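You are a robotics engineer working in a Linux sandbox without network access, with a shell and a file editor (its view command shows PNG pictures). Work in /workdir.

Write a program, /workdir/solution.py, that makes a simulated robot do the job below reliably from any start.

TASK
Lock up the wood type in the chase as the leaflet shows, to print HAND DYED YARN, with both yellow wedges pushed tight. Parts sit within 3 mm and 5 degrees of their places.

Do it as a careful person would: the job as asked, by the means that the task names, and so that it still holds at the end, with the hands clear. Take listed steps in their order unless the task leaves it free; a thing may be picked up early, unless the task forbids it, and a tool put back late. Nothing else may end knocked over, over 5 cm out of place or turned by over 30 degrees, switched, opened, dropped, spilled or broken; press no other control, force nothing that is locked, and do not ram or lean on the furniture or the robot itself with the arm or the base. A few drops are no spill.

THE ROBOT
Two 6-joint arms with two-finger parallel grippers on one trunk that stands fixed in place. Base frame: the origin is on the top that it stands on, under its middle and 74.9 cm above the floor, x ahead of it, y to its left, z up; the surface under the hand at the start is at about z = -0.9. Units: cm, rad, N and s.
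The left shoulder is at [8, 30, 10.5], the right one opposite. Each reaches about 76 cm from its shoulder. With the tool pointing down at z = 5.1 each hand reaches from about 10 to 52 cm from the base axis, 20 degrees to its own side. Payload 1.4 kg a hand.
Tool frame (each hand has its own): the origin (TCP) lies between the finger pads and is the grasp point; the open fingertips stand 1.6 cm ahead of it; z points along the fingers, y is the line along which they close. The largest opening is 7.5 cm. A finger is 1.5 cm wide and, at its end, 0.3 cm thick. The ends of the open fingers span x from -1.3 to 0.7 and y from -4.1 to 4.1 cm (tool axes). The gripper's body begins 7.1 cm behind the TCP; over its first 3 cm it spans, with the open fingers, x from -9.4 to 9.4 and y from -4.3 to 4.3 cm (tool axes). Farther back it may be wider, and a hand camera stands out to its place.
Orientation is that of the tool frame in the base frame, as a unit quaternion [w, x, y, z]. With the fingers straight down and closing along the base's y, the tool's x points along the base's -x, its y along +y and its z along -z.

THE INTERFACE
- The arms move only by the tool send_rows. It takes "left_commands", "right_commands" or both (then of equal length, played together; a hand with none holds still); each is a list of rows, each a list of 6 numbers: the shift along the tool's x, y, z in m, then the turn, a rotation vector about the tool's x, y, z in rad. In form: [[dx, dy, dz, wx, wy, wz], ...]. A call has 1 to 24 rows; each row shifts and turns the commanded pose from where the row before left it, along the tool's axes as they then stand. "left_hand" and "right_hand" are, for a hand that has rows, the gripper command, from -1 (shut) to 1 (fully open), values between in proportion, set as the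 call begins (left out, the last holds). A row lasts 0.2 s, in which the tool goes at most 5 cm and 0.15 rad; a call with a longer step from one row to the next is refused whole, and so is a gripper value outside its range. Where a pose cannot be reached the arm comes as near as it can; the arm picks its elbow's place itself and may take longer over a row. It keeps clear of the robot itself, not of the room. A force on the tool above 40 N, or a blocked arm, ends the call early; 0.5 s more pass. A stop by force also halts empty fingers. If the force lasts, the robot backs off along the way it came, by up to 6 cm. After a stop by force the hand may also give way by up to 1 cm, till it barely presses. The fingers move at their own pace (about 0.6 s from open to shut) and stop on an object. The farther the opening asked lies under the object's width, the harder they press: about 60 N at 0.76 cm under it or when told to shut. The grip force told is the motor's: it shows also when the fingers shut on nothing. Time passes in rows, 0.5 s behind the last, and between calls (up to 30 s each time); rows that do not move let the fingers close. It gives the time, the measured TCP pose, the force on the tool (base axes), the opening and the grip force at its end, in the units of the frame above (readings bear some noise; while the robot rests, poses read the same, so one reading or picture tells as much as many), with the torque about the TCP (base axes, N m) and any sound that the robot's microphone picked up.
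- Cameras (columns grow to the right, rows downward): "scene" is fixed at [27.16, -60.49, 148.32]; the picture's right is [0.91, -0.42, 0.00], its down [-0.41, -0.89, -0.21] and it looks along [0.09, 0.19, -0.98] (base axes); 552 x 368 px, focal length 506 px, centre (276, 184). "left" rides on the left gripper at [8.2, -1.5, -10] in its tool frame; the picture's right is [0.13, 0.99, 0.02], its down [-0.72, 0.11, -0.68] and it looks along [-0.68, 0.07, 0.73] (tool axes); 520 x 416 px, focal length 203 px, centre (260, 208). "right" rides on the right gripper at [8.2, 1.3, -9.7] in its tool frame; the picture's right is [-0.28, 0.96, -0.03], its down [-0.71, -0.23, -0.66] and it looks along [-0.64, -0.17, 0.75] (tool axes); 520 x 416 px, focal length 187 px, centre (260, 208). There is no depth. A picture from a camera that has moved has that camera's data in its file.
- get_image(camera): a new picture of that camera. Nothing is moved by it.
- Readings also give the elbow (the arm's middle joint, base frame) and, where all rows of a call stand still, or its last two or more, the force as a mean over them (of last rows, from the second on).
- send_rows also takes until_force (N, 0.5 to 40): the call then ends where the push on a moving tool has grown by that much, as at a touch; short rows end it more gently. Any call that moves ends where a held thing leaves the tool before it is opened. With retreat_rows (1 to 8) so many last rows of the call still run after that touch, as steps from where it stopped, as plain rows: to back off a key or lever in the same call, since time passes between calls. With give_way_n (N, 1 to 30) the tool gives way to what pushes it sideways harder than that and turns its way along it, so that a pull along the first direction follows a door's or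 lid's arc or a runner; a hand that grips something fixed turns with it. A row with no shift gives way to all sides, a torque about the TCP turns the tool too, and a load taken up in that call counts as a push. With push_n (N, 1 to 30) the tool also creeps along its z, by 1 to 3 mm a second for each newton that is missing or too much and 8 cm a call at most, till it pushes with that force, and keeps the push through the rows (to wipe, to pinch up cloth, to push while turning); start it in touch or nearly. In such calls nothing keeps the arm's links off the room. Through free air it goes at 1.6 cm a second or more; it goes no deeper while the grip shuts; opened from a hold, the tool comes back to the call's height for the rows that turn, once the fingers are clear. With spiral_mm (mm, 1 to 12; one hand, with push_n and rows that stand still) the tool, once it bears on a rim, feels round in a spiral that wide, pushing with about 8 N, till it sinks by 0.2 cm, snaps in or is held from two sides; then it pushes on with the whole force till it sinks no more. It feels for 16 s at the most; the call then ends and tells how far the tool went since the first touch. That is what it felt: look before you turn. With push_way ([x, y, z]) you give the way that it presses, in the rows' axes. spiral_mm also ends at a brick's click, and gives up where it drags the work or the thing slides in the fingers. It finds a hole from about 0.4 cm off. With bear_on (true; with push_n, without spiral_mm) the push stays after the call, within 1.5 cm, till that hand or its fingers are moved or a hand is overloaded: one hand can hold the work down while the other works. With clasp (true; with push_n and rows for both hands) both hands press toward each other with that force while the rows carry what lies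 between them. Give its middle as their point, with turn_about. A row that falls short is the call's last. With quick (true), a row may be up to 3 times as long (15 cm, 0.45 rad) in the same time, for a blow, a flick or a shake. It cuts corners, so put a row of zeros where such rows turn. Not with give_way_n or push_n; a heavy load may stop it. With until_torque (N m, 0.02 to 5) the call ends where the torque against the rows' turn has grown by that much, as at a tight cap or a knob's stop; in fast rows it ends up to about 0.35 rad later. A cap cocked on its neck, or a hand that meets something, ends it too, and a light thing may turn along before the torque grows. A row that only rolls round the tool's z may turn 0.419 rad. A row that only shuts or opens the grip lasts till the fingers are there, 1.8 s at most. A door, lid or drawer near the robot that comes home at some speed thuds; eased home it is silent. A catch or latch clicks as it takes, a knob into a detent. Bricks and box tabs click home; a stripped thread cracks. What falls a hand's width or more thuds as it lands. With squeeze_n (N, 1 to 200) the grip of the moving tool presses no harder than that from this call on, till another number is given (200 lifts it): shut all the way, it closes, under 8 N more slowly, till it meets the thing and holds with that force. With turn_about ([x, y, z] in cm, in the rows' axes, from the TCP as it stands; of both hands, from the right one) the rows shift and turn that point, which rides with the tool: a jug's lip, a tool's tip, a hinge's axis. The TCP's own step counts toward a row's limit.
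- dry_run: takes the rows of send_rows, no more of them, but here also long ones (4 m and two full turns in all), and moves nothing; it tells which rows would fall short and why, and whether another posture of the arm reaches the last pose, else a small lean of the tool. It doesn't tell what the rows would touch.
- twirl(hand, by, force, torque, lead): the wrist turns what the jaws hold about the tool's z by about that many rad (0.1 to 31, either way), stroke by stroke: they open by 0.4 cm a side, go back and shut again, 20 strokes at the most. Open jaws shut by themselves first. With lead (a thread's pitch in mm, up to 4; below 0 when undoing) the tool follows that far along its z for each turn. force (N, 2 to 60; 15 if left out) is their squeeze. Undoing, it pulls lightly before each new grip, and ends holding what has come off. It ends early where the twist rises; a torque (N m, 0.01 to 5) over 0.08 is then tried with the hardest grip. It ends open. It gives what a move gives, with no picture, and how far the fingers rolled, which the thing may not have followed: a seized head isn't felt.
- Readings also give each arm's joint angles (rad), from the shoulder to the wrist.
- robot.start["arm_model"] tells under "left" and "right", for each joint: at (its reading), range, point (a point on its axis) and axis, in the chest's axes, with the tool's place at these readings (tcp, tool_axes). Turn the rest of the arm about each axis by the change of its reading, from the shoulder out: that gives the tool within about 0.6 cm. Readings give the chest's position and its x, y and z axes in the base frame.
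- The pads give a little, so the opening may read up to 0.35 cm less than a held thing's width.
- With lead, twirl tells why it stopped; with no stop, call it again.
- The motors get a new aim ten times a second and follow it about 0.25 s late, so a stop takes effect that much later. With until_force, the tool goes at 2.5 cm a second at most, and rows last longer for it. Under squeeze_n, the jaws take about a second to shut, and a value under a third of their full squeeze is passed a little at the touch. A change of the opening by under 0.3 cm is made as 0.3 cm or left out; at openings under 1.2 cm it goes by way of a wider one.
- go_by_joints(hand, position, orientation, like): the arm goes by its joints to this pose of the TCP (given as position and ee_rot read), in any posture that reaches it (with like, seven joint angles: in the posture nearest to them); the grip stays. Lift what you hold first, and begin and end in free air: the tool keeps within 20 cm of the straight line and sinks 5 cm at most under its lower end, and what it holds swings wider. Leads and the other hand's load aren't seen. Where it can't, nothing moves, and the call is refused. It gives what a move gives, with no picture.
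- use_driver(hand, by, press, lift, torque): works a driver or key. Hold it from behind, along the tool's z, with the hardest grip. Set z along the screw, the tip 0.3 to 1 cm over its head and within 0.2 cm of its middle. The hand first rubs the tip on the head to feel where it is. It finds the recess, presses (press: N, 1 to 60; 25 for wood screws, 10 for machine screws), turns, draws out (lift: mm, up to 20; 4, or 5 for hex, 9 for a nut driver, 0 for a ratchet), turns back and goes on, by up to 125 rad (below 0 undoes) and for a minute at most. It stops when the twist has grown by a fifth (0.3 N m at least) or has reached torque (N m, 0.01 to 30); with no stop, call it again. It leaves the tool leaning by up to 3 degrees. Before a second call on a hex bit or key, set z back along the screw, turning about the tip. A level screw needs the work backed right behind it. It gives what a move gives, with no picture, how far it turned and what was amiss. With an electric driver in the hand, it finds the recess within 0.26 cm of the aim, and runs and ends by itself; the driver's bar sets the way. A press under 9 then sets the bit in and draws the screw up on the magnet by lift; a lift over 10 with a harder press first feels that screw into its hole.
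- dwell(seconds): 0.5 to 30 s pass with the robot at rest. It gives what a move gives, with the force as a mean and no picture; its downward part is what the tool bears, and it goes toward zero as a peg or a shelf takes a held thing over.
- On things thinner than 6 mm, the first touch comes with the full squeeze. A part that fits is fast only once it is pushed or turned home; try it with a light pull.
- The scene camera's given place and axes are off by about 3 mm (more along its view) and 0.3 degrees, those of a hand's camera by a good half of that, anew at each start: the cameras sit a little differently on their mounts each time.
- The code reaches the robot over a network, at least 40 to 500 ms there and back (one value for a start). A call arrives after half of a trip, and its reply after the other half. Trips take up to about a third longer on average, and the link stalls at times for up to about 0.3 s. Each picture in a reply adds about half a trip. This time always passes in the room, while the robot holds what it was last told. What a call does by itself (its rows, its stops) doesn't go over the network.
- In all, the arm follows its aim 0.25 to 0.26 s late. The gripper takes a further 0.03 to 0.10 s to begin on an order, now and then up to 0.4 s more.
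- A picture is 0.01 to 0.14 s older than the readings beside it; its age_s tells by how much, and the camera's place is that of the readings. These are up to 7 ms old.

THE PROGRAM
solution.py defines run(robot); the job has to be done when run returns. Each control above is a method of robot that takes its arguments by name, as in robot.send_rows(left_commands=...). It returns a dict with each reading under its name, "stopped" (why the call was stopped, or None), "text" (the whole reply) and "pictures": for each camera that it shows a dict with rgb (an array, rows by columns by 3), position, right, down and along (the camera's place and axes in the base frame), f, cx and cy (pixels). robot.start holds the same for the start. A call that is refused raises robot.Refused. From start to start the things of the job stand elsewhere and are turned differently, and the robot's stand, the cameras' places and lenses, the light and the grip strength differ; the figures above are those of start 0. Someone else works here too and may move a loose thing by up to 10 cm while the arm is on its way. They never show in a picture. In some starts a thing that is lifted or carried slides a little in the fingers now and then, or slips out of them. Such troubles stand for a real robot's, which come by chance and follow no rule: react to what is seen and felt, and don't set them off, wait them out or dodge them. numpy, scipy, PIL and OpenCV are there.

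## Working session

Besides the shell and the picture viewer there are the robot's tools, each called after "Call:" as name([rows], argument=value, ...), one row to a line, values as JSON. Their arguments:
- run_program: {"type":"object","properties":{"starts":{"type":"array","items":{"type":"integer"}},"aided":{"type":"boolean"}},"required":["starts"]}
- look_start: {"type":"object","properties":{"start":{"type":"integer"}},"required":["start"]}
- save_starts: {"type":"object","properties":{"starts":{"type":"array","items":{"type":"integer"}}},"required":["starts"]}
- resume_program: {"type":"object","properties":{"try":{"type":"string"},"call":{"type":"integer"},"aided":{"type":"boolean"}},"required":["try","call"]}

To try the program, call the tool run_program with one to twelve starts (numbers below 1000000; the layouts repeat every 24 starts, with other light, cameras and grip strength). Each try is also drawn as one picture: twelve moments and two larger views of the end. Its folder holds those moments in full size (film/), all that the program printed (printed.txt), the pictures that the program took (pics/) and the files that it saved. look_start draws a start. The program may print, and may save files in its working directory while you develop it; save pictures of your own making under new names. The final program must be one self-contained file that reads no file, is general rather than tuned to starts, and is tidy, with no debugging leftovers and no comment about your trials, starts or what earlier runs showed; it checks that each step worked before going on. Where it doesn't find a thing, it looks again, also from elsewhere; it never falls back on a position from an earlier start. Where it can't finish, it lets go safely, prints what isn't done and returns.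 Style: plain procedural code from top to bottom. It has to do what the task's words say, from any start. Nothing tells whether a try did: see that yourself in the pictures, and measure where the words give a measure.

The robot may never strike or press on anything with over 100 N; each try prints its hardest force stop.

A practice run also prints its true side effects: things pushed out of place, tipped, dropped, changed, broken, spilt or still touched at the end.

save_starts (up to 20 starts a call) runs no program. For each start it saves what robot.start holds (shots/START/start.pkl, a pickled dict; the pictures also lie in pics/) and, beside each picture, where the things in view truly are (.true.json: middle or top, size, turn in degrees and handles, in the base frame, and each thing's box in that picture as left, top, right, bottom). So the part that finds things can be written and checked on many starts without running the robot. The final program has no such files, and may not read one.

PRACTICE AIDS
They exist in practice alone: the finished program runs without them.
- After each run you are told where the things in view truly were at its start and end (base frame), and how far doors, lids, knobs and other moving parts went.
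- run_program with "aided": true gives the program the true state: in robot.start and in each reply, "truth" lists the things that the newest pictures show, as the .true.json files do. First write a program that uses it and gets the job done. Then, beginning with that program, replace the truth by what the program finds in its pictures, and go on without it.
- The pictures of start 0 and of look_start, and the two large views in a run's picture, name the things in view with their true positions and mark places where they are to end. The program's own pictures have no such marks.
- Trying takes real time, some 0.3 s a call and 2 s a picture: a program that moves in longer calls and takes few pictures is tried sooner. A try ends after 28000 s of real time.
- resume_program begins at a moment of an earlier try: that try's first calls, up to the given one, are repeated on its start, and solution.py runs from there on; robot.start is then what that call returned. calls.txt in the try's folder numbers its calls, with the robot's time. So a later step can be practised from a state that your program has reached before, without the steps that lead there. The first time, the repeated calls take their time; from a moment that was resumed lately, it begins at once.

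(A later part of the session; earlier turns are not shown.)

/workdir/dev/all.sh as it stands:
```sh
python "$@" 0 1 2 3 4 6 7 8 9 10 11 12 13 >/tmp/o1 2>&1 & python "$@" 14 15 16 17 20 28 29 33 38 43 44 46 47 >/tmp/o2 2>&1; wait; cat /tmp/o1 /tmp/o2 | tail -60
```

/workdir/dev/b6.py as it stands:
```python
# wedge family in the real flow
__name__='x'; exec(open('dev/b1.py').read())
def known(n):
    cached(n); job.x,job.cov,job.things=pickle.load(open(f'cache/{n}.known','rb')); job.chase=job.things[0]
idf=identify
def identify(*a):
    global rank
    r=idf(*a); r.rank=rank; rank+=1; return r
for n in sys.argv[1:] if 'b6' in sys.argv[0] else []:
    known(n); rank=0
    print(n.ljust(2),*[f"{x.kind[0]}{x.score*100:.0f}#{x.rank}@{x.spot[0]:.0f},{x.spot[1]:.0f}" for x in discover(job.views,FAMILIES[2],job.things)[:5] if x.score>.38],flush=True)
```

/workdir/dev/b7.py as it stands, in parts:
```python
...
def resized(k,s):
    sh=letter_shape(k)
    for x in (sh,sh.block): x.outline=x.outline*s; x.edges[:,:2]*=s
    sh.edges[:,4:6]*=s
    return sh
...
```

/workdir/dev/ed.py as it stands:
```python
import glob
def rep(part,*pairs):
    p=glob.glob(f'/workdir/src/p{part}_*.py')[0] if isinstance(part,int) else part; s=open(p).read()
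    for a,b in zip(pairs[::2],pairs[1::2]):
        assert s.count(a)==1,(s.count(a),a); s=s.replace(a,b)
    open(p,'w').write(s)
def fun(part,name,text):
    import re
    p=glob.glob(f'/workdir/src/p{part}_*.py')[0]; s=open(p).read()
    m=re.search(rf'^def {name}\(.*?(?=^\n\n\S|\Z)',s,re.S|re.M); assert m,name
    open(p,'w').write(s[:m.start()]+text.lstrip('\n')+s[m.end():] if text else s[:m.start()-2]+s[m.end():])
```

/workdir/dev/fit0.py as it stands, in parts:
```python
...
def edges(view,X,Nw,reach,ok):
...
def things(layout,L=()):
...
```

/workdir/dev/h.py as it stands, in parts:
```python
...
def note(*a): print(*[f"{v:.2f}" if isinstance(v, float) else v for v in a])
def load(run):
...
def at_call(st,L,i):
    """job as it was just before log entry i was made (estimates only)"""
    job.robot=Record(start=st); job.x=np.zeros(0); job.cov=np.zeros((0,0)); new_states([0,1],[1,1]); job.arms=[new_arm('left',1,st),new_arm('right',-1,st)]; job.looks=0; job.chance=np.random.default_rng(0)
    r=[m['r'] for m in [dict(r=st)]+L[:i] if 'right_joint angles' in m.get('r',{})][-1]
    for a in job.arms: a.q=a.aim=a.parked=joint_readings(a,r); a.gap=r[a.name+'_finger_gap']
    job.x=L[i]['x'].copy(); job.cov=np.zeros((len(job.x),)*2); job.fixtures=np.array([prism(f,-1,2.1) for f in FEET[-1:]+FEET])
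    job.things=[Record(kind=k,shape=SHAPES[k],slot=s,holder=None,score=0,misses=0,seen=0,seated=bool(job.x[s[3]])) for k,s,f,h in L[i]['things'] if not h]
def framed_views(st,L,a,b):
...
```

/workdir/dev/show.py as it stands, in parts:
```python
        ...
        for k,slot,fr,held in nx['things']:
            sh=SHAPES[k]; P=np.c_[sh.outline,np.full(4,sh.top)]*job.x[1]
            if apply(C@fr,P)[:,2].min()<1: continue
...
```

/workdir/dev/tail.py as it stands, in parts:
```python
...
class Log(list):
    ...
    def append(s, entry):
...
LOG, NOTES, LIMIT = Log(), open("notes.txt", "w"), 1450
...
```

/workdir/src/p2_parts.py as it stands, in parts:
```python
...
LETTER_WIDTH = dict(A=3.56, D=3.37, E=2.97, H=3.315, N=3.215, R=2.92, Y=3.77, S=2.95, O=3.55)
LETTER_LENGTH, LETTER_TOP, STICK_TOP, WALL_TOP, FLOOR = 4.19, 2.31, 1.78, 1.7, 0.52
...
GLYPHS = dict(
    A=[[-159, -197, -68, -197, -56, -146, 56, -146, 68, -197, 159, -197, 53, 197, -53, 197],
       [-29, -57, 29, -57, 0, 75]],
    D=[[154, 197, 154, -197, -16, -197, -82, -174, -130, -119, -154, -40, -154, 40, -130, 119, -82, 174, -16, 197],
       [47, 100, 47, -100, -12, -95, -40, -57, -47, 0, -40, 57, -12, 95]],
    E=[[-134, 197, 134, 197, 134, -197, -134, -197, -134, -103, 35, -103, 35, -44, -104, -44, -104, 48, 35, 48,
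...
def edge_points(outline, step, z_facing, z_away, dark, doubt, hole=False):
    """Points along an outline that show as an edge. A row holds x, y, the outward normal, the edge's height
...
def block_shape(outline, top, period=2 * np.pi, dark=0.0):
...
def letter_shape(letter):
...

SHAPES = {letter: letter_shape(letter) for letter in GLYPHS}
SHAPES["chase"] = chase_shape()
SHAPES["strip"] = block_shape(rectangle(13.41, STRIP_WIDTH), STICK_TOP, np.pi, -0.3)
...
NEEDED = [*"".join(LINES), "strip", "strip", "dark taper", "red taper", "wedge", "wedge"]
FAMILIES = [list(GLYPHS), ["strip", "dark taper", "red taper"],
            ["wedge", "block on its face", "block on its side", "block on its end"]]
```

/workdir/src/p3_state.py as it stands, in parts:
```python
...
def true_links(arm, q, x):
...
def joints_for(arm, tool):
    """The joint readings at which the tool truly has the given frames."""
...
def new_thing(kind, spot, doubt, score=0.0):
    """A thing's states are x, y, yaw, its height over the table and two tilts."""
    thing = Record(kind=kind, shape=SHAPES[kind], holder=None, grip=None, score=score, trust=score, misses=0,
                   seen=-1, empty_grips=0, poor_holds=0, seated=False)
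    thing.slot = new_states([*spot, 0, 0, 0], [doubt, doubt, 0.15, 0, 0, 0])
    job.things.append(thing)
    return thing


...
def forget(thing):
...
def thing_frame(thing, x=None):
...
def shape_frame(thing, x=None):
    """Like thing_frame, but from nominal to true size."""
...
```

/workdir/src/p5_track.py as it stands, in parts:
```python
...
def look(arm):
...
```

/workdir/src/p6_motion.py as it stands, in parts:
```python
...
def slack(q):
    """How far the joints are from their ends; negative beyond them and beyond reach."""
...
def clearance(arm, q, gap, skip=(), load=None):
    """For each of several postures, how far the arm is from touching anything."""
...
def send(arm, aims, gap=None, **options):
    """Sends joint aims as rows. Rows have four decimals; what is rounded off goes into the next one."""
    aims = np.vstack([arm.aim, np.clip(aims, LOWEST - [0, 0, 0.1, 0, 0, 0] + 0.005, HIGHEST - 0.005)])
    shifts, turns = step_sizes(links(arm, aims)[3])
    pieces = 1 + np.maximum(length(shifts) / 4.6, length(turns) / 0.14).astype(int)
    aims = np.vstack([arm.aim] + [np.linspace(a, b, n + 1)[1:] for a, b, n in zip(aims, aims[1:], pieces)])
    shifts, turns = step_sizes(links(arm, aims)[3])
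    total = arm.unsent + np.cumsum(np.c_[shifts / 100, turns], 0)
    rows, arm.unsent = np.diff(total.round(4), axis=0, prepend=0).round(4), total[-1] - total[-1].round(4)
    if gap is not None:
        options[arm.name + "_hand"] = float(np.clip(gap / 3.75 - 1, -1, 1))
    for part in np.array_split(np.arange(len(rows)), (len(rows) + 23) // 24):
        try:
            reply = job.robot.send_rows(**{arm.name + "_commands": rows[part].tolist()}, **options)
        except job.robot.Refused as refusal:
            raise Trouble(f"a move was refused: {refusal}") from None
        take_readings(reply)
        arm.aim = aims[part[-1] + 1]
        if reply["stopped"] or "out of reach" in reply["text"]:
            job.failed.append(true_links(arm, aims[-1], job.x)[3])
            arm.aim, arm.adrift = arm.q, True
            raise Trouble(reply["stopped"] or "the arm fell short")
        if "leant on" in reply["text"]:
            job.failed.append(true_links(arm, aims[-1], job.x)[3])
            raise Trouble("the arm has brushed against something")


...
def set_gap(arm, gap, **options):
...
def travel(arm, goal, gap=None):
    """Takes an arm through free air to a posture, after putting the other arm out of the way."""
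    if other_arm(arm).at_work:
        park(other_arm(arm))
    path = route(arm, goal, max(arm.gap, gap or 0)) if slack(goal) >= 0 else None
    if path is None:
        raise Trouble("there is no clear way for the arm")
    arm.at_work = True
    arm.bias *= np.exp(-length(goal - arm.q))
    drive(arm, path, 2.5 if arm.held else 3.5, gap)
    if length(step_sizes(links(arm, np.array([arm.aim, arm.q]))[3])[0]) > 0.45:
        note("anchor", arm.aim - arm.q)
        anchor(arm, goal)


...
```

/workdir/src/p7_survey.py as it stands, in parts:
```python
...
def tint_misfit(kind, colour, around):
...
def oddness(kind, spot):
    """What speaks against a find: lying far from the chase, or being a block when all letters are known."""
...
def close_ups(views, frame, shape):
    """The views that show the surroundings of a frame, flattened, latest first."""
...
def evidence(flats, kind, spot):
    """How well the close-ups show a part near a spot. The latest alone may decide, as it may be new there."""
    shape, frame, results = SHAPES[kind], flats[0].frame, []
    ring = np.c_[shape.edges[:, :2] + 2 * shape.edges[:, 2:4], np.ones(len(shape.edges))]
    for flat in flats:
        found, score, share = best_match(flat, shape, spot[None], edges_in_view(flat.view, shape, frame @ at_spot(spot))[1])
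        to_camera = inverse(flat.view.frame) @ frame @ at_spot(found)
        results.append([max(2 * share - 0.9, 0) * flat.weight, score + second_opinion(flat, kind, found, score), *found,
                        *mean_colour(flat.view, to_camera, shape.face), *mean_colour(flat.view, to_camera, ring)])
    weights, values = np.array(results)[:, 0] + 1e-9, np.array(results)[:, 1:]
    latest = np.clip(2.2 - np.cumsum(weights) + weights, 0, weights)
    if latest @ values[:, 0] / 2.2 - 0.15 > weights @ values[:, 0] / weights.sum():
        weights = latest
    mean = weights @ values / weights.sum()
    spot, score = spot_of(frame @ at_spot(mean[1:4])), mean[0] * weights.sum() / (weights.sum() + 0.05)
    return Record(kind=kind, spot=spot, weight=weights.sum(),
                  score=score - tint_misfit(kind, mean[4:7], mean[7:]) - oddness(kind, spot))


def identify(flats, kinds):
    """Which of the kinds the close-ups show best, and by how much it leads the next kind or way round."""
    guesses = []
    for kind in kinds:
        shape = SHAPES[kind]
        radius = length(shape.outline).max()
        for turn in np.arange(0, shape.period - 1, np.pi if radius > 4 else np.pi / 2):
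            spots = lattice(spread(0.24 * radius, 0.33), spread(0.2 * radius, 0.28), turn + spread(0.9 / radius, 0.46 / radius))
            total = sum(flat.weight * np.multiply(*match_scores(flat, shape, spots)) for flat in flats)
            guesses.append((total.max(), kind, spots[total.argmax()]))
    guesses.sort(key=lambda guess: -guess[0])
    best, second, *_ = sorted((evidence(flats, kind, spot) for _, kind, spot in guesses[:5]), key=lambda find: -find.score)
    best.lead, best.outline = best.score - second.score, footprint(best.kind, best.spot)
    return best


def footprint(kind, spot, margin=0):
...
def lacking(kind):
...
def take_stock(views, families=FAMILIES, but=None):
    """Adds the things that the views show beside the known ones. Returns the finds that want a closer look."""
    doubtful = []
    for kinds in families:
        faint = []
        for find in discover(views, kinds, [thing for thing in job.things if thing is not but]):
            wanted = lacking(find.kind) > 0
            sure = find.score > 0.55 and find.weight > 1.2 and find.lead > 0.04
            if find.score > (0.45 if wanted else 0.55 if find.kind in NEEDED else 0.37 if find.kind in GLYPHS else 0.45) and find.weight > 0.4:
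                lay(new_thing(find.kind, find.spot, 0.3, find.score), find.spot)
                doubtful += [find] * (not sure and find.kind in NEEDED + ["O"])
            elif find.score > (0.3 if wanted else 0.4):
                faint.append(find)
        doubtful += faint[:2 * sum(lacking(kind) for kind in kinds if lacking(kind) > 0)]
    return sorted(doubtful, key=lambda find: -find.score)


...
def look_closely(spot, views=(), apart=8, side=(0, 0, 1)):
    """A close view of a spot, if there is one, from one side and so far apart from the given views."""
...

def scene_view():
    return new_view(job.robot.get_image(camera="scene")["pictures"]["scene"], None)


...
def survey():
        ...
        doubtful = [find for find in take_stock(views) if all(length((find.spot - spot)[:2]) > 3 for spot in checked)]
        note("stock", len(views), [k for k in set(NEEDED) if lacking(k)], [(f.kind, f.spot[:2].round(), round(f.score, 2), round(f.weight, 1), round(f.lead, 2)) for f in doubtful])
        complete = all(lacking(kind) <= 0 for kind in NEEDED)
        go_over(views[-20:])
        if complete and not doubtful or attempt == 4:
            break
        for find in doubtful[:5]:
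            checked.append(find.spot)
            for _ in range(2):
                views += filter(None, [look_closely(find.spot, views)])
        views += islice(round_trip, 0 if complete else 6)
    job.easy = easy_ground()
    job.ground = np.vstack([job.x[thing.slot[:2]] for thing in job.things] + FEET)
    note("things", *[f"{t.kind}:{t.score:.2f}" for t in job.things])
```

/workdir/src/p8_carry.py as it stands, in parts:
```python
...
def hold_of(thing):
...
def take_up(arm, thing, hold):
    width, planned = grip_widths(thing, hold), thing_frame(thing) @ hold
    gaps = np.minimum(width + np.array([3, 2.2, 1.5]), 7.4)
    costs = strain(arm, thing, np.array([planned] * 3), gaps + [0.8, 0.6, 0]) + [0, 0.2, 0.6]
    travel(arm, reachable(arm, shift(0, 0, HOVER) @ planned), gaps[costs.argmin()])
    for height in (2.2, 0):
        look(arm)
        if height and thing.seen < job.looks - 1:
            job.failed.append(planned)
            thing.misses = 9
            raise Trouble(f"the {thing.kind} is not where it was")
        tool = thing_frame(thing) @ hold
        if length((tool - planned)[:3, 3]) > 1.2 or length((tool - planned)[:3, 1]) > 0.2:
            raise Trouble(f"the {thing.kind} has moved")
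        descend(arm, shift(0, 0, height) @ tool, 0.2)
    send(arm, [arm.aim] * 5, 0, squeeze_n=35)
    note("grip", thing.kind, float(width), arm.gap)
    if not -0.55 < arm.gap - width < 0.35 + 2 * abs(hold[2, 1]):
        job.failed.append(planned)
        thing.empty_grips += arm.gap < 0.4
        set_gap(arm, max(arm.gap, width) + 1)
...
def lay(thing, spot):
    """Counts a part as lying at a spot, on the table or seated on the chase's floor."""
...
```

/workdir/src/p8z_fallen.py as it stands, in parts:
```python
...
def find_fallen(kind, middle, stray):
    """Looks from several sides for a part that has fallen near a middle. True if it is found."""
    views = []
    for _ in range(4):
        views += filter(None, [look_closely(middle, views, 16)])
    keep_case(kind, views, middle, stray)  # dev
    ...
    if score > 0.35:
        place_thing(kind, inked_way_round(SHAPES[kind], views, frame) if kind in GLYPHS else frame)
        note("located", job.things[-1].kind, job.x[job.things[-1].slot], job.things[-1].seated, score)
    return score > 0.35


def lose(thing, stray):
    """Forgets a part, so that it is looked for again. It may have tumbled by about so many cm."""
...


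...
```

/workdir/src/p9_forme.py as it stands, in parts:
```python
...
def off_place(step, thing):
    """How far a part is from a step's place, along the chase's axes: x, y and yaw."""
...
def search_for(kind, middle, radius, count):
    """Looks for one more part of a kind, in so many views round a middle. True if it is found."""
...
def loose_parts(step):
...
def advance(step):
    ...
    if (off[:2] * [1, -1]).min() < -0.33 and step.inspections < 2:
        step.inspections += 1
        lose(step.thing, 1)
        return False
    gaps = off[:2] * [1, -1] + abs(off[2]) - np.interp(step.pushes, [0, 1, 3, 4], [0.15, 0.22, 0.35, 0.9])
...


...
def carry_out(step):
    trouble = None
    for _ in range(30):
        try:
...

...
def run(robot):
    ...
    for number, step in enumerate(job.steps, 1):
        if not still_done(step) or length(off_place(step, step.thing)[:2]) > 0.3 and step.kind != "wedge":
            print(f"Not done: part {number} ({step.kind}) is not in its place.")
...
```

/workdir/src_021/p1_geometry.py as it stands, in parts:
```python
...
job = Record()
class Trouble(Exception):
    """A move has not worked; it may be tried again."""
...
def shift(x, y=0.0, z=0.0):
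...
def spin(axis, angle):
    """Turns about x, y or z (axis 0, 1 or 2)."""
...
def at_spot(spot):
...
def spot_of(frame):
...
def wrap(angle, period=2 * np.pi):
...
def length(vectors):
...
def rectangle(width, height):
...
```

View /workdir/v/a.png

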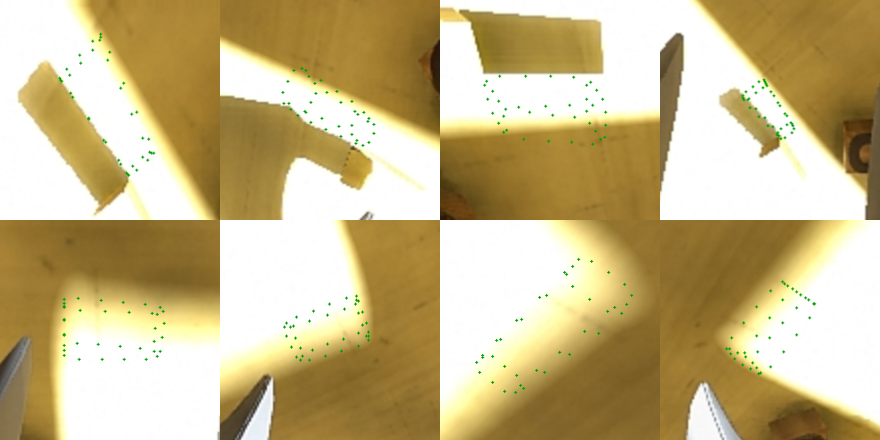

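```bash
cd /workdir && grep -n "GLYPHS" src/*.py | cut -c1-60 | tr '\n' ' '; cat > /tmp/e4.py <<'E'
exec(open('dev/ed.py').read())
import re,glob
for f in glob.glob('src/p[3-9]*.py'):
    s=open(f).read(); open(f,'w').write(s.replace('list(GLYPHS)','LETTERS').replace('in GLYPHS','in LETTERS'))
fun(2,'letter_shape','''def letter_shape(letter, size=1.0):
    shape = block_shape(size * rectangle(LETTER_WIDTH[letter], LETTER_LENGTH), size * LETTER_TOP,
                        np.pi if letter in "HNOS" else 2 * np.pi)
    lines = [np.float32(line).reshape(-1, 2) * size / 100 for line in GLYPHS[letter]]
    shape.edges = np.vstack([edge_points(line, 0.35, size * 2.15, shape.top, 0.2, 0.05, hole=i > 0) for i, line in enumerate(lines)])
    shape.block = block_shape(shape.outline, size * 2.1)
    x, y, across_x, across_y = shape.edges[::2, :4].T
    glyph = np.stack([np.c_[x, y, 0 * x + shape.top], np.c_[-across_y, across_x, 0 * x], *[np.outer(x * 0 + 1, [0, 0, 1])] * 2], 1)
    shape.wires, shape.all_wires = shape.block.wires, np.vstack([shape.block.wires, glyph])
    shape.ink = np.tanh(np.min([[side * cv2.pointPolygonTest(line, point[:2], True) / 0.15 for point in shape.face]
                                for side, line in zip((1, -1), lines)], 0))
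    return shape
''')
rep(2,'''SHAPES = {letter: letter_shape(letter) for letter in GLYPHS}
''','''# The spare letters, O and S, may be of other sizes than the rest.
SHAPES = {letter: letter_shape(letter) for letter in GLYPHS}
SHAPES.update({f"{letter} of size {size}": letter_shape(letter, size) for letter in "OS" for size in (0.92, 1.07, 1.14)})
LETTERS = list(SHAPES)
''','FAMILIES = [list(GLYPHS),','FAMILIES = [LETTERS,')
rep(7,'''    """How well the close-ups show a part near a spot. The latest alone may decide, as it may be new there."""''',
'''    """How well all the close-ups, and the latest alone, show a part near a spot."""''',
'''    latest = np.clip(2.2 - np.cumsum(weights) + weights, 0, weights)
    if latest @ values[:, 0] / 2.2 - 0.15 > weights @ values[:, 0] / weights.sum():
        weights = latest
    mean = weights @ values / weights.sum()
    spot, score = spot_of(frame @ at_spot(mean[1:4])), mean[0] * weights.sum() / (weights.sum() + 0.05)
    return Record(kind=kind, spot=spot, weight=weights.sum(),
                  score=score - tint_misfit(kind, mean[4:7], mean[7:]) - oddness(kind, spot))
''','''    finds = []
    for shares in (weights, np.clip(2.2 - np.cumsum(weights) + weights, 0, weights)):
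        weight, mean = shares.sum(), shares @ values / shares.sum()
        spot = spot_of(frame @ at_spot(mean[1:4]))
        score = mean[0] * weight / (weight + 0.05) - tint_misfit(kind, mean[4:7], mean[7:]) - oddness(kind, spot)
        finds.append(Record(kind=kind, spot=spot, weight=weight, score=score))
    return finds
''','''    """Which of the kinds the close-ups show best, and by how much it leads the next kind or way round."""''',
'''    """Which of the kinds the close-ups show best, and by how much it leads the next kind or way round. The latest
    close-ups alone may decide, as the part may be new there."""''',
'''    best, second, *_ = sorted((evidence(flats, kind, spot) for _, kind, spot in guesses[:5]), key=lambda find: -find.score)
    best.lead, best.outline = best.score - second.score, footprint(best.kind, best.spot)
''','''    always, lately = (sorted(finds, key=lambda find: -find.score)
                      for finds in zip(*(evidence(flats, kind, spot) for _, kind, spot in guesses[:5 + len(kinds) // 4])))
    best, *others = lately if lately[0].score * lately[0].weight / 2.2 - 0.15 > always[0].score else always
    rivals = [find.score for find in others if best.kind in NEEDED or find.kind in NEEDED]
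    best.lead, best.outline = best.score - max(rivals, default=0), footprint(best.kind, best.spot)
''','''(not sure and find.kind in NEEDED + ["O"])''','''(not sure and (find.kind in NEEDED or find.kind[0] == "O"))''',
'''def scene_view():''','''def read_letter(thing, views):
    """Which letter the views show where a known one lies; None if they do not show that spot."""
    known, flats = job.things, close_ups(views, shape_frame(thing), thing.shape)
    job.things = [other for other in known if other is not thing]
    find = identify(flats, LETTERS) if flats else None
    job.things = known
    return find


def contradicts(find, thing):
    return find and find.score > 0.4 and (find.kind != thing.kind or abs(wrap(find.spot[2] - job.x[thing.slot[2]], thing.shape.period)) > 0.6)


def read_again(thing):
    """Decides from several sides which letter a block bears, and which way round it lies."""
    views = []
    for _ in range(3):
        views += filter(None, [look_closely(job.x[thing.slot[:3]], views)])
    find = read_letter(thing, views)
    note("read again", thing.kind, job.x[thing.slot[:3]], find and (find.kind, find.spot, find.score, find.lead))
    if contradicts(find, thing):
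        forget(thing)
        thing = new_thing(find.kind, find.spot, 0.3, find.score)
        lay(thing, find.spot)
    thing.certain = True


def scene_view():''')
rep(3,'poor_holds=0, seated=False)','poor_holds=0, seated=False, certain=False)')
rep(8,'''        tool = thing_frame(thing) @ hold
        if length((tool - planned)''','''        if height and thing.kind in LETTERS and not thing.certain and contradicts(read_letter(thing, [view]), thing):
            read_again(thing)
            raise Trouble(f"the {thing.kind} looks like another letter")
        tool = thing_frame(thing) @ hold
        if length((tool - planned)''','''    for height in (2.2, 0):
        look(arm)''','''    for height in (2.2, 0):
        view = look(arm)''')
rep(9,'''    for _ in range(2):
        if not loose_parts(step):
            search_for(step.kind, job.middle, 55, 24)
''','''    for _ in range(2):
        for thing in job.things:
            if not loose_parts(step) and step.kind in LETTERS and thing.kind in LETTERS and lacking(thing.kind) < 0 and not thing.seated:
                read_again(thing)
        if not loose_parts(step):
            search_for(step.kind, job.middle, 55, 24)
''','''        step.inspections += 1
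        lose(step.thing, 1)
''','''        step.inspections += 1
        inspect(step.thing)
''','for _ in range(30):','for _ in range(60):')
rep('src/p8z_fallen.py','''def lose(thing, stray):''','''def inspect(thing):
    """Sees whether a part that seems to overlap its neighbours lies on top of them."""
    spot = job.x[thing.slot[:3]]
    forget(thing)
    if not find_fallen(thing.kind, spot[:2], 1):
        lay(new_thing(thing.kind, spot, 0.15, 1), spot)


def lose(thing, stray):''')
rep(6,'''    if path is None:
        raise Trouble("there is no clear way for the arm")''','''    if path is None:
        job.failed.append(true_links(arm, np.nan_to_num(goal), job.x)[3])
        raise Trouble("there is no clear way for the arm")''',
'''            arm.aim, arm.adrift = arm.q, True
''','''            arm.aim, arm.adrift = arm.q, True
            if "left the tool" in reply["text"]:
                arm.gap = 0
''')
E
sh dev/all.sh dev/b1.py 01 > /tmp/before.txt; sh dev/all.sh dev/b6.py > /tmp/before6.txt; python /tmp/e4.py
```

```text
src/p2_parts.py:13:GLYPHS = dict( src/p2_parts.py:73:                             for i, line  src/p2_parts.py:79:                                 for poin src/p2_parts.py:96:SHAPES = {letter: letter_shape(letter) fo src/p2_parts.py:122:FAMILIES = [list(GLYPHS), ["strip", "dar src/p5_track.py:56:    return 0.4 if kind in GLYPHS or kind  src/p5_track.py:138:                   if (thing.kind in GLY src/p7_survey.py:129:    low, high = TINTS["letter" if kind  src/p7_survey.py:137:    return 0.015 * max(far, 0) + 0.1 *  src/p7_survey.py:158:    if kind not in GLYPHS: src/p7_survey.py:237:    sure = [thing for thing in job.thin src/p7_survey.py:239:    for find in discover([view], list(G src/p7_survey.py:278:            if find.score > (0.45 if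 wa src/p8z_fallen.py:138:        place_thing(kind, inked_way_ro 
```

```bash
cd /workdir && time sh dev/all.sh dev/b1.py 01 > /tmp/after.txt; sh dev/all.sh dev/b6.py > /tmp/after6.txt; paste <(cut -d'|' -f1 /tmp/before.txt) <(cut -d'|' -f1 /tmp/after.txt); diff <(cut -d'|' -f2 /tmp/before.txt | cut -d' ' -f1-5) <(cut -d'|' -f2 /tmp/after.txt| cut -d' ' -f1-5); diff /tmp/before6.txt /tmp/after6.txt
```

```text
0 : S61? D50 D29? N28!da8.9 N28? D23? N23? N23? 	0 : S 67? D49 N28!da8.8 N28? H27? N23? A22? D22? 
1 : D83!D1.3 D79!D1.3 Y78!Y1.8 Y76!Y1.5 N74!N1.5 E63!E1.9 A63!A1.5 H62!H1.4 D60!D1.5 N57!N1.5 R53!R1.5 A47!A1.4 N38? S34? N33? N25? A24? D23? N21? 	1 : D83!D1.3 D80!D1.3 Y79!Y1.8 Y76!Y1.5 N74!N1.5 E63!E1.9 A63!A1.5 H62!H1.4 D61!D1.5 N56!N1.4 R51!R1.5 S 47? A47!A1.5 N33? N25? N25? D23? N21? N20? 
2 : O86? N34? N28? R23? Y20? Y19? Y17? 	2 : O86? N34? N31!st8.9 N29? Y23? Y23? O 18? 
3 : O85? S63? A39 Y22? N20? A18? N15? Y12? 	3 : O86? S62? A39 Y22? N19? N18? N17? Y16? 
4 : Y68!Y0.8 S66? N65!N0.8 A61!A0.8 N37? H37? Y26? N25? N24? D21? 	4 : Y69!Y0.8 S66? N65!N0.8 A60!A0.8 H37? N37? N26? Y23? D20? N19? 
6 : O75? A57 S39? H27? N25!da9.0 N24? N22? Y20? 	6 : O 84? A58 S 54? H27? N25!da9.1 N23!da9.1 N22? Y20? 
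7 : O67? E59 S48? H26? N25? N25!st8.8 N23? N23!we9.0 	7 : O 69? E58 S 52? H26? N26? N25!st8.8 N24!we9.0 N23? 
8 : D59? N30? N29? N27? N27? N23? D21? 	8 : O 86? N30? N29? N28? N28? N26!st8.8 Y23? 
9 : N39? R30? D28? D26? A24? N22!da9.5 A21? 	9 : N39? D27? D26? Y26? N22!da9.4 A21? N19? 
10: O66? S65? A28? A23? N21? N20? Y18? 	10: O 77? S65? A27? A22? N20? N19? Y18? 
11: S62? N32? N24? Y22? N21? O20? N19? 	11: S 64? N32? O 22? N21? Y19? Y18? Y18? 
12: O81? S62? E59 A32? N20? N19? N17? N16? A15? N14? 	12: O81? S62? E59 D25? N19? N19? N17? O 16? N16? A15? 
13: O75? S59? R29? N26? D20? N20? Y17? 	13: O 82? S 68? N25? N25? N20? N20? D20? 
14: O82? R57 D26? N24? Y24? R20? E20? N19!st8.5 Y18? 	14: O82? R57 A48 R25? Y24? Y22!st6.3 E20? H19? Y19? 
15: D87!D1.1 D75!D1.1 Y70!Y1.2 D69!D1.2 E69!E1.5 H62!H1.4 A62!A1.1 R62!R1.2 N60!N1.4 A60!A1.3 N59!N1.2 O54? S41? Y36!Y1.4 N27? N23? Y22? Y18? N17? 	15: D87!D1.2 O 79? D75!D1.1 Y71!Y1.3 E69!E1.5 D69!D1.2 A62!A1.1 R62!R1.2 H61!H1.4 A61!A1.3 N60!N1.3 N59!N1.2 S 50? Y39!Y1.3 N26? N24? Y20? Y18? N17? 
16: O69? S47? N32? N29? N28? N24? N17? 	16: O 70? S 61? N35? N32? N28? N25? N17? 
17: O83? S45? N30? D26? D25? N23? Y22? 	17: O83? S 74? D32? N30? D25? Y24? N24? 
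20: N36? D36? D29? N29? N29? N26!da9.1 E25? 	20: A36? N36? A33? N28? N26? N26!da9.1 N26? 
28: D85!D0.8 Y75!Y1.0 N72!N0.9 A70!A0.7 S69? A64!A0.8 N37? H31? Y23!we10.6 N23!re8.3 Y22? N21? 	28: D85!D0.8 Y74!Y0.9 N72!N0.9 A70!A0.7 S69? A65!A0.8 N36? N30? A24!we7.5 N23? N22!re8.5 N21? 
29: S59? N26? R25? A25? A24? N22? N22!st8.8 	29: S 67? N26? N26? R25? N24? A24? N22? 
33: N29? E24? D22? N21? D17? N15? N14? 	33: N29? E24? O 21? N21? N20? E19? Y14? 
38: O86? D30? Y23? D23? N21? N19? E17? N15? 	38: O86? A29? D27? A25? N23? D23? Y20? N20? 
43: S41? D24? N19? D18? A18? Y15? H13? 	43: S 42? N32? D19? D17? O 15? Y15? O 13? 
44: N28? N22? N21!da9.5 A21? Y20? A20? Y14? 	44: N28? Y20? A20? Y19? Y18? N17? Y15? 
46: O70? S60? N40? R17? D16? N15? N14? 	46: O 83? S60? N40? H23? D17? N16? N15? 
47: S54? A23? N20? R19? N18? N18? N18!st8.8 	47: S 63? R20? H20? A20? N19? N18? N17? 
12c12
< 12 w81#1@53,11 w77#0@29,9
---
> 12 w81#1@53,11 w77#0@29,9 w47#39@11,-6
real	5m5.669s
user	9m57.823s
sys	0m1.076s
```

```bash
cd /workdir && cat > dev/r1.py <<'E'
exec(open('dev/h.py').read())
import re
from multiprocessing import Pool
def one(d):
    st,L=load(d[5:]); out=[]; n=0; leads=[]
    for l in open(d+'/notes.txt'):
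        m=re.match(r'(\d+) fetch ([A-Z]) \[(.*?)\]',l)
        if not m: continue
        c=int(m[1]); i=next((j for j in range(c,min(c+9,len(L)-2)) if L[j]['name']=='get_image'),None)
        if i is None: continue
        V=framed_views(st,L,i,i+1); job.middle=job.x[job.things[0].slot[:2]]; sp=np.array(m[3].split(),float)
        t=min(job.things,key=lambda t:length(job.x[t.slot[:2]]-sp[:2])); f=read_letter(t,V); n+=1
        if contradicts(f,t): out.append(f"{c} {t.kind}->{f.kind} {f.score:.2f} {f.lead:.2f}")
        elif f: leads.append(f.lead)
    return f"{d[14:]} n{n} minlead {np.sort(leads)[:2]} "+' | '.join(out)
with Pool(2) as p: print('\n'.join(p.map(one,sorted(glob.glob('runs/'+sys.argv[1])))))
E
time python dev/r1.py '023_*'
```

```text
multiprocessing.pool.RemoteTraceback: 
"""
Traceback (most recent call last):
  File "/workdir/dev/r1.py", line 11, in one
    V=framed_views(st,L,i,i+1); job.middle=job.x[job.things[0].slot[:2]]; sp=np.array(m[3].split(),float)
  File "<string>", line 90, in framed_views
  File "<string>", line 85, in at_call
KeyError: 'D fallen on face 0'
"""

The above exception was the direct cause of the following exception:

Traceback (most recent call last):
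  File "/workdir/dev/r1.py", line 16, in <module>
    with Pool(2) as p: print('\n'.join(p.map(one,sorted(glob.glob('runs/'+sys.argv[1])))))
                                       ~~~~~^^^^^^^^^^^^^^^^^^^^^^^^^^^^^^^^^^^^^^^^^^^^
KeyError: 'D fallen on face 0'

real	0m10.093s
user	0m17.270s
sys	0m1.348s
```

```bash
cd /workdir && sed -i "s/Record(kind=k,shape=SHAPES\[k\]/Record(kind=k,shape=SHAPES[k.split(' fallen')[0]]/" dev/h.py && sed -i "s/sh=SHAPES\[k\];/sh=SHAPES[k.split(' fallen')[0]];/" dev/show.py && time python dev/r1.py '023_*' 2>&1 | tail -12
```

```text
16 n13 minlead [0.09 0.11] 
22 n17 minlead [0.09 0.09] 323 D->O of size 1.07 0.81 0.18 | 332 D->O of size 1.14 0.82 0.18 | 340 D->O of size 1.07 0.76 0.15 | 349 D->O of size 1.07 0.60 0.04 | 361 D->O of size 1.07 0.69 0.10
32 n13 minlead [0.01 0.11] 
35 n13 minlead [0.11 0.13] 
49 n19 minlead [0.   0.05] 331 D->O of size 1.07 0.59 0.05
5 n15 minlead [0.02 0.02] 
50 n17 minlead [0.08 0.11] 
51 n13 minlead [0.09 0.1 ] 
52 n13 minlead [0.1  0.11] 
54 n16 minlead [0.09 0.09] 
real	0m12.537s
user	0m20.373s
sys	0m0.461s
```

```bash
cd /workdir && awk '$1>=331 && $1<=425' runs/023_start49/notes.txt | grep -v descend | cut -c1-75 | tr '\n' '|'; K=D R=70 Z=1.8 C=4 python dev/show.py 023_start49 a 338 341 355 362
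```

```text
331 off Y [0.06 0.01 0.08] |331 off D loose|331 fetch D [ 67.43 -45.82  -0.46] right 5.72 at [-0.79 -0.07  2.32] z [ 0.|338 grip D 4.50 4.48|339 deliver [0.1]|341 slid -0.01 0.32 0.32|344 slid -0.15 0.24 0.24|365 TROUBLE the D is gone|374 score D 0.78|379 ink [-0.29 -0.11  0.09 -0.17]|379 located D fallen on face 0 [ 35.11 -24.94  -0.65   0.56   0.     0.  ] |379 off D loose|379 fetch D [ 35.11 -24.94  -0.65] right 3.34 at [0.85 0.   2.86] z [-0.3  |386 grip D fallen on face 0 4.50 4.44|387 turn 2.36 [ 37.55 -46.68   0.31] 0.32|389 slid -0.01 0.33 0.33|392 slid 0.06 0.39 0.39|409 score D 0.69|409 ink [ 1.66  0.    0.   -0.11]|409 located D [ 36.55 -45.91  -0.54   0.     0.     0.  ] False 0.69|409 off D loose|409 fetch D [ 36.55 -45.91  -0.54] right 1.25 at [-0.    0.    2.15] z [ 0.|418 grip D 4.50 4.48|419 deliver [1.35]|421 slid -0.08 0.60 0.60|424 slid -0.08 0.59 0.59|
```

View /workdir/v/a.png

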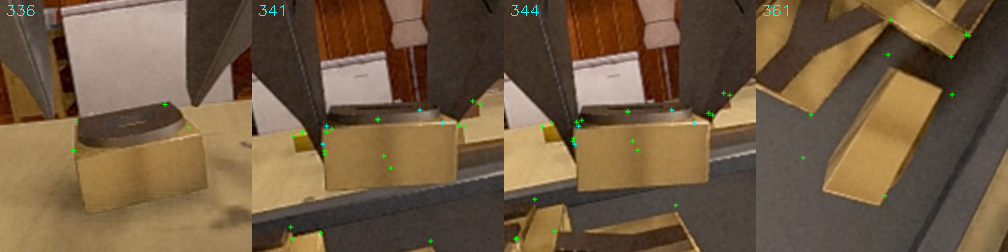

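```bash
cd /workdir && cat > /tmp/e5.py <<'E'
exec(open('dev/ed.py').read())
fun(7,'contradicts','''def contradicts(find, thing):
    if find is None or find.score < 0.4 or find.lead < 0.06 * (lacking(thing.kind) >= 0):
        return False
    return find.kind != thing.kind or abs(wrap(find.spot[2] - job.x[thing.slot[2]], thing.shape.period)) > 0.6
''')
rep(9,'length(off_place(step, step.thing)[:2]) > 0.3 and step.kind != "wedge"','step.kind != "wedge" and (off_place(step, step.thing)[:2] * [1, -1]).max() > 0.3')
E
python /tmp/e5.py; sed -i 's/, 1450$/, 2000/' dev/tail.py; cat > dev/m_inject.py <<'E'

plain_set_down = set_down
DROPS = []
def set_down(thing, way_down, in_place):
    rng = np.random.default_rng(len(LOG) + int(abs(job.middle[0]) * 1000))
    if in_place and DROPS.count(thing.kind) < 1 and rng.random() < (0.25 if thing.kind in LETTERS else 0.45):
        arm = thing.holder
        for _ in range(300):
            frame = way_down(hold_of(thing))[0]
            frame = shift(*rng.normal(0, 3.5, 2), rng.uniform(4, 7)) @ frame @ spin(2, rng.normal(0, 0.4)) @ spin(0, rng.normal(0, 0.25)) @ spin(1, rng.normal(0, 0.25) * (thing.kind not in FAMILIES[1]))
            q = joints_for(arm, frame @ hold_of(thing))
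            if slack(q) > 0.1 and clearance(arm, q[None], arm.gap + 1, load=thing)[0] > 1:
                DROPS.append(thing.kind)
                travel(arm, q); set_gap(arm, arm.gap + 1); set_gap(arm, 0)
                raise Trouble("TOSSED " + thing.kind)
    plain_set_down(thing, way_down, in_place)
E
python dev/build.py dev dev/m_inject.py
```

```text
2579 lines
```

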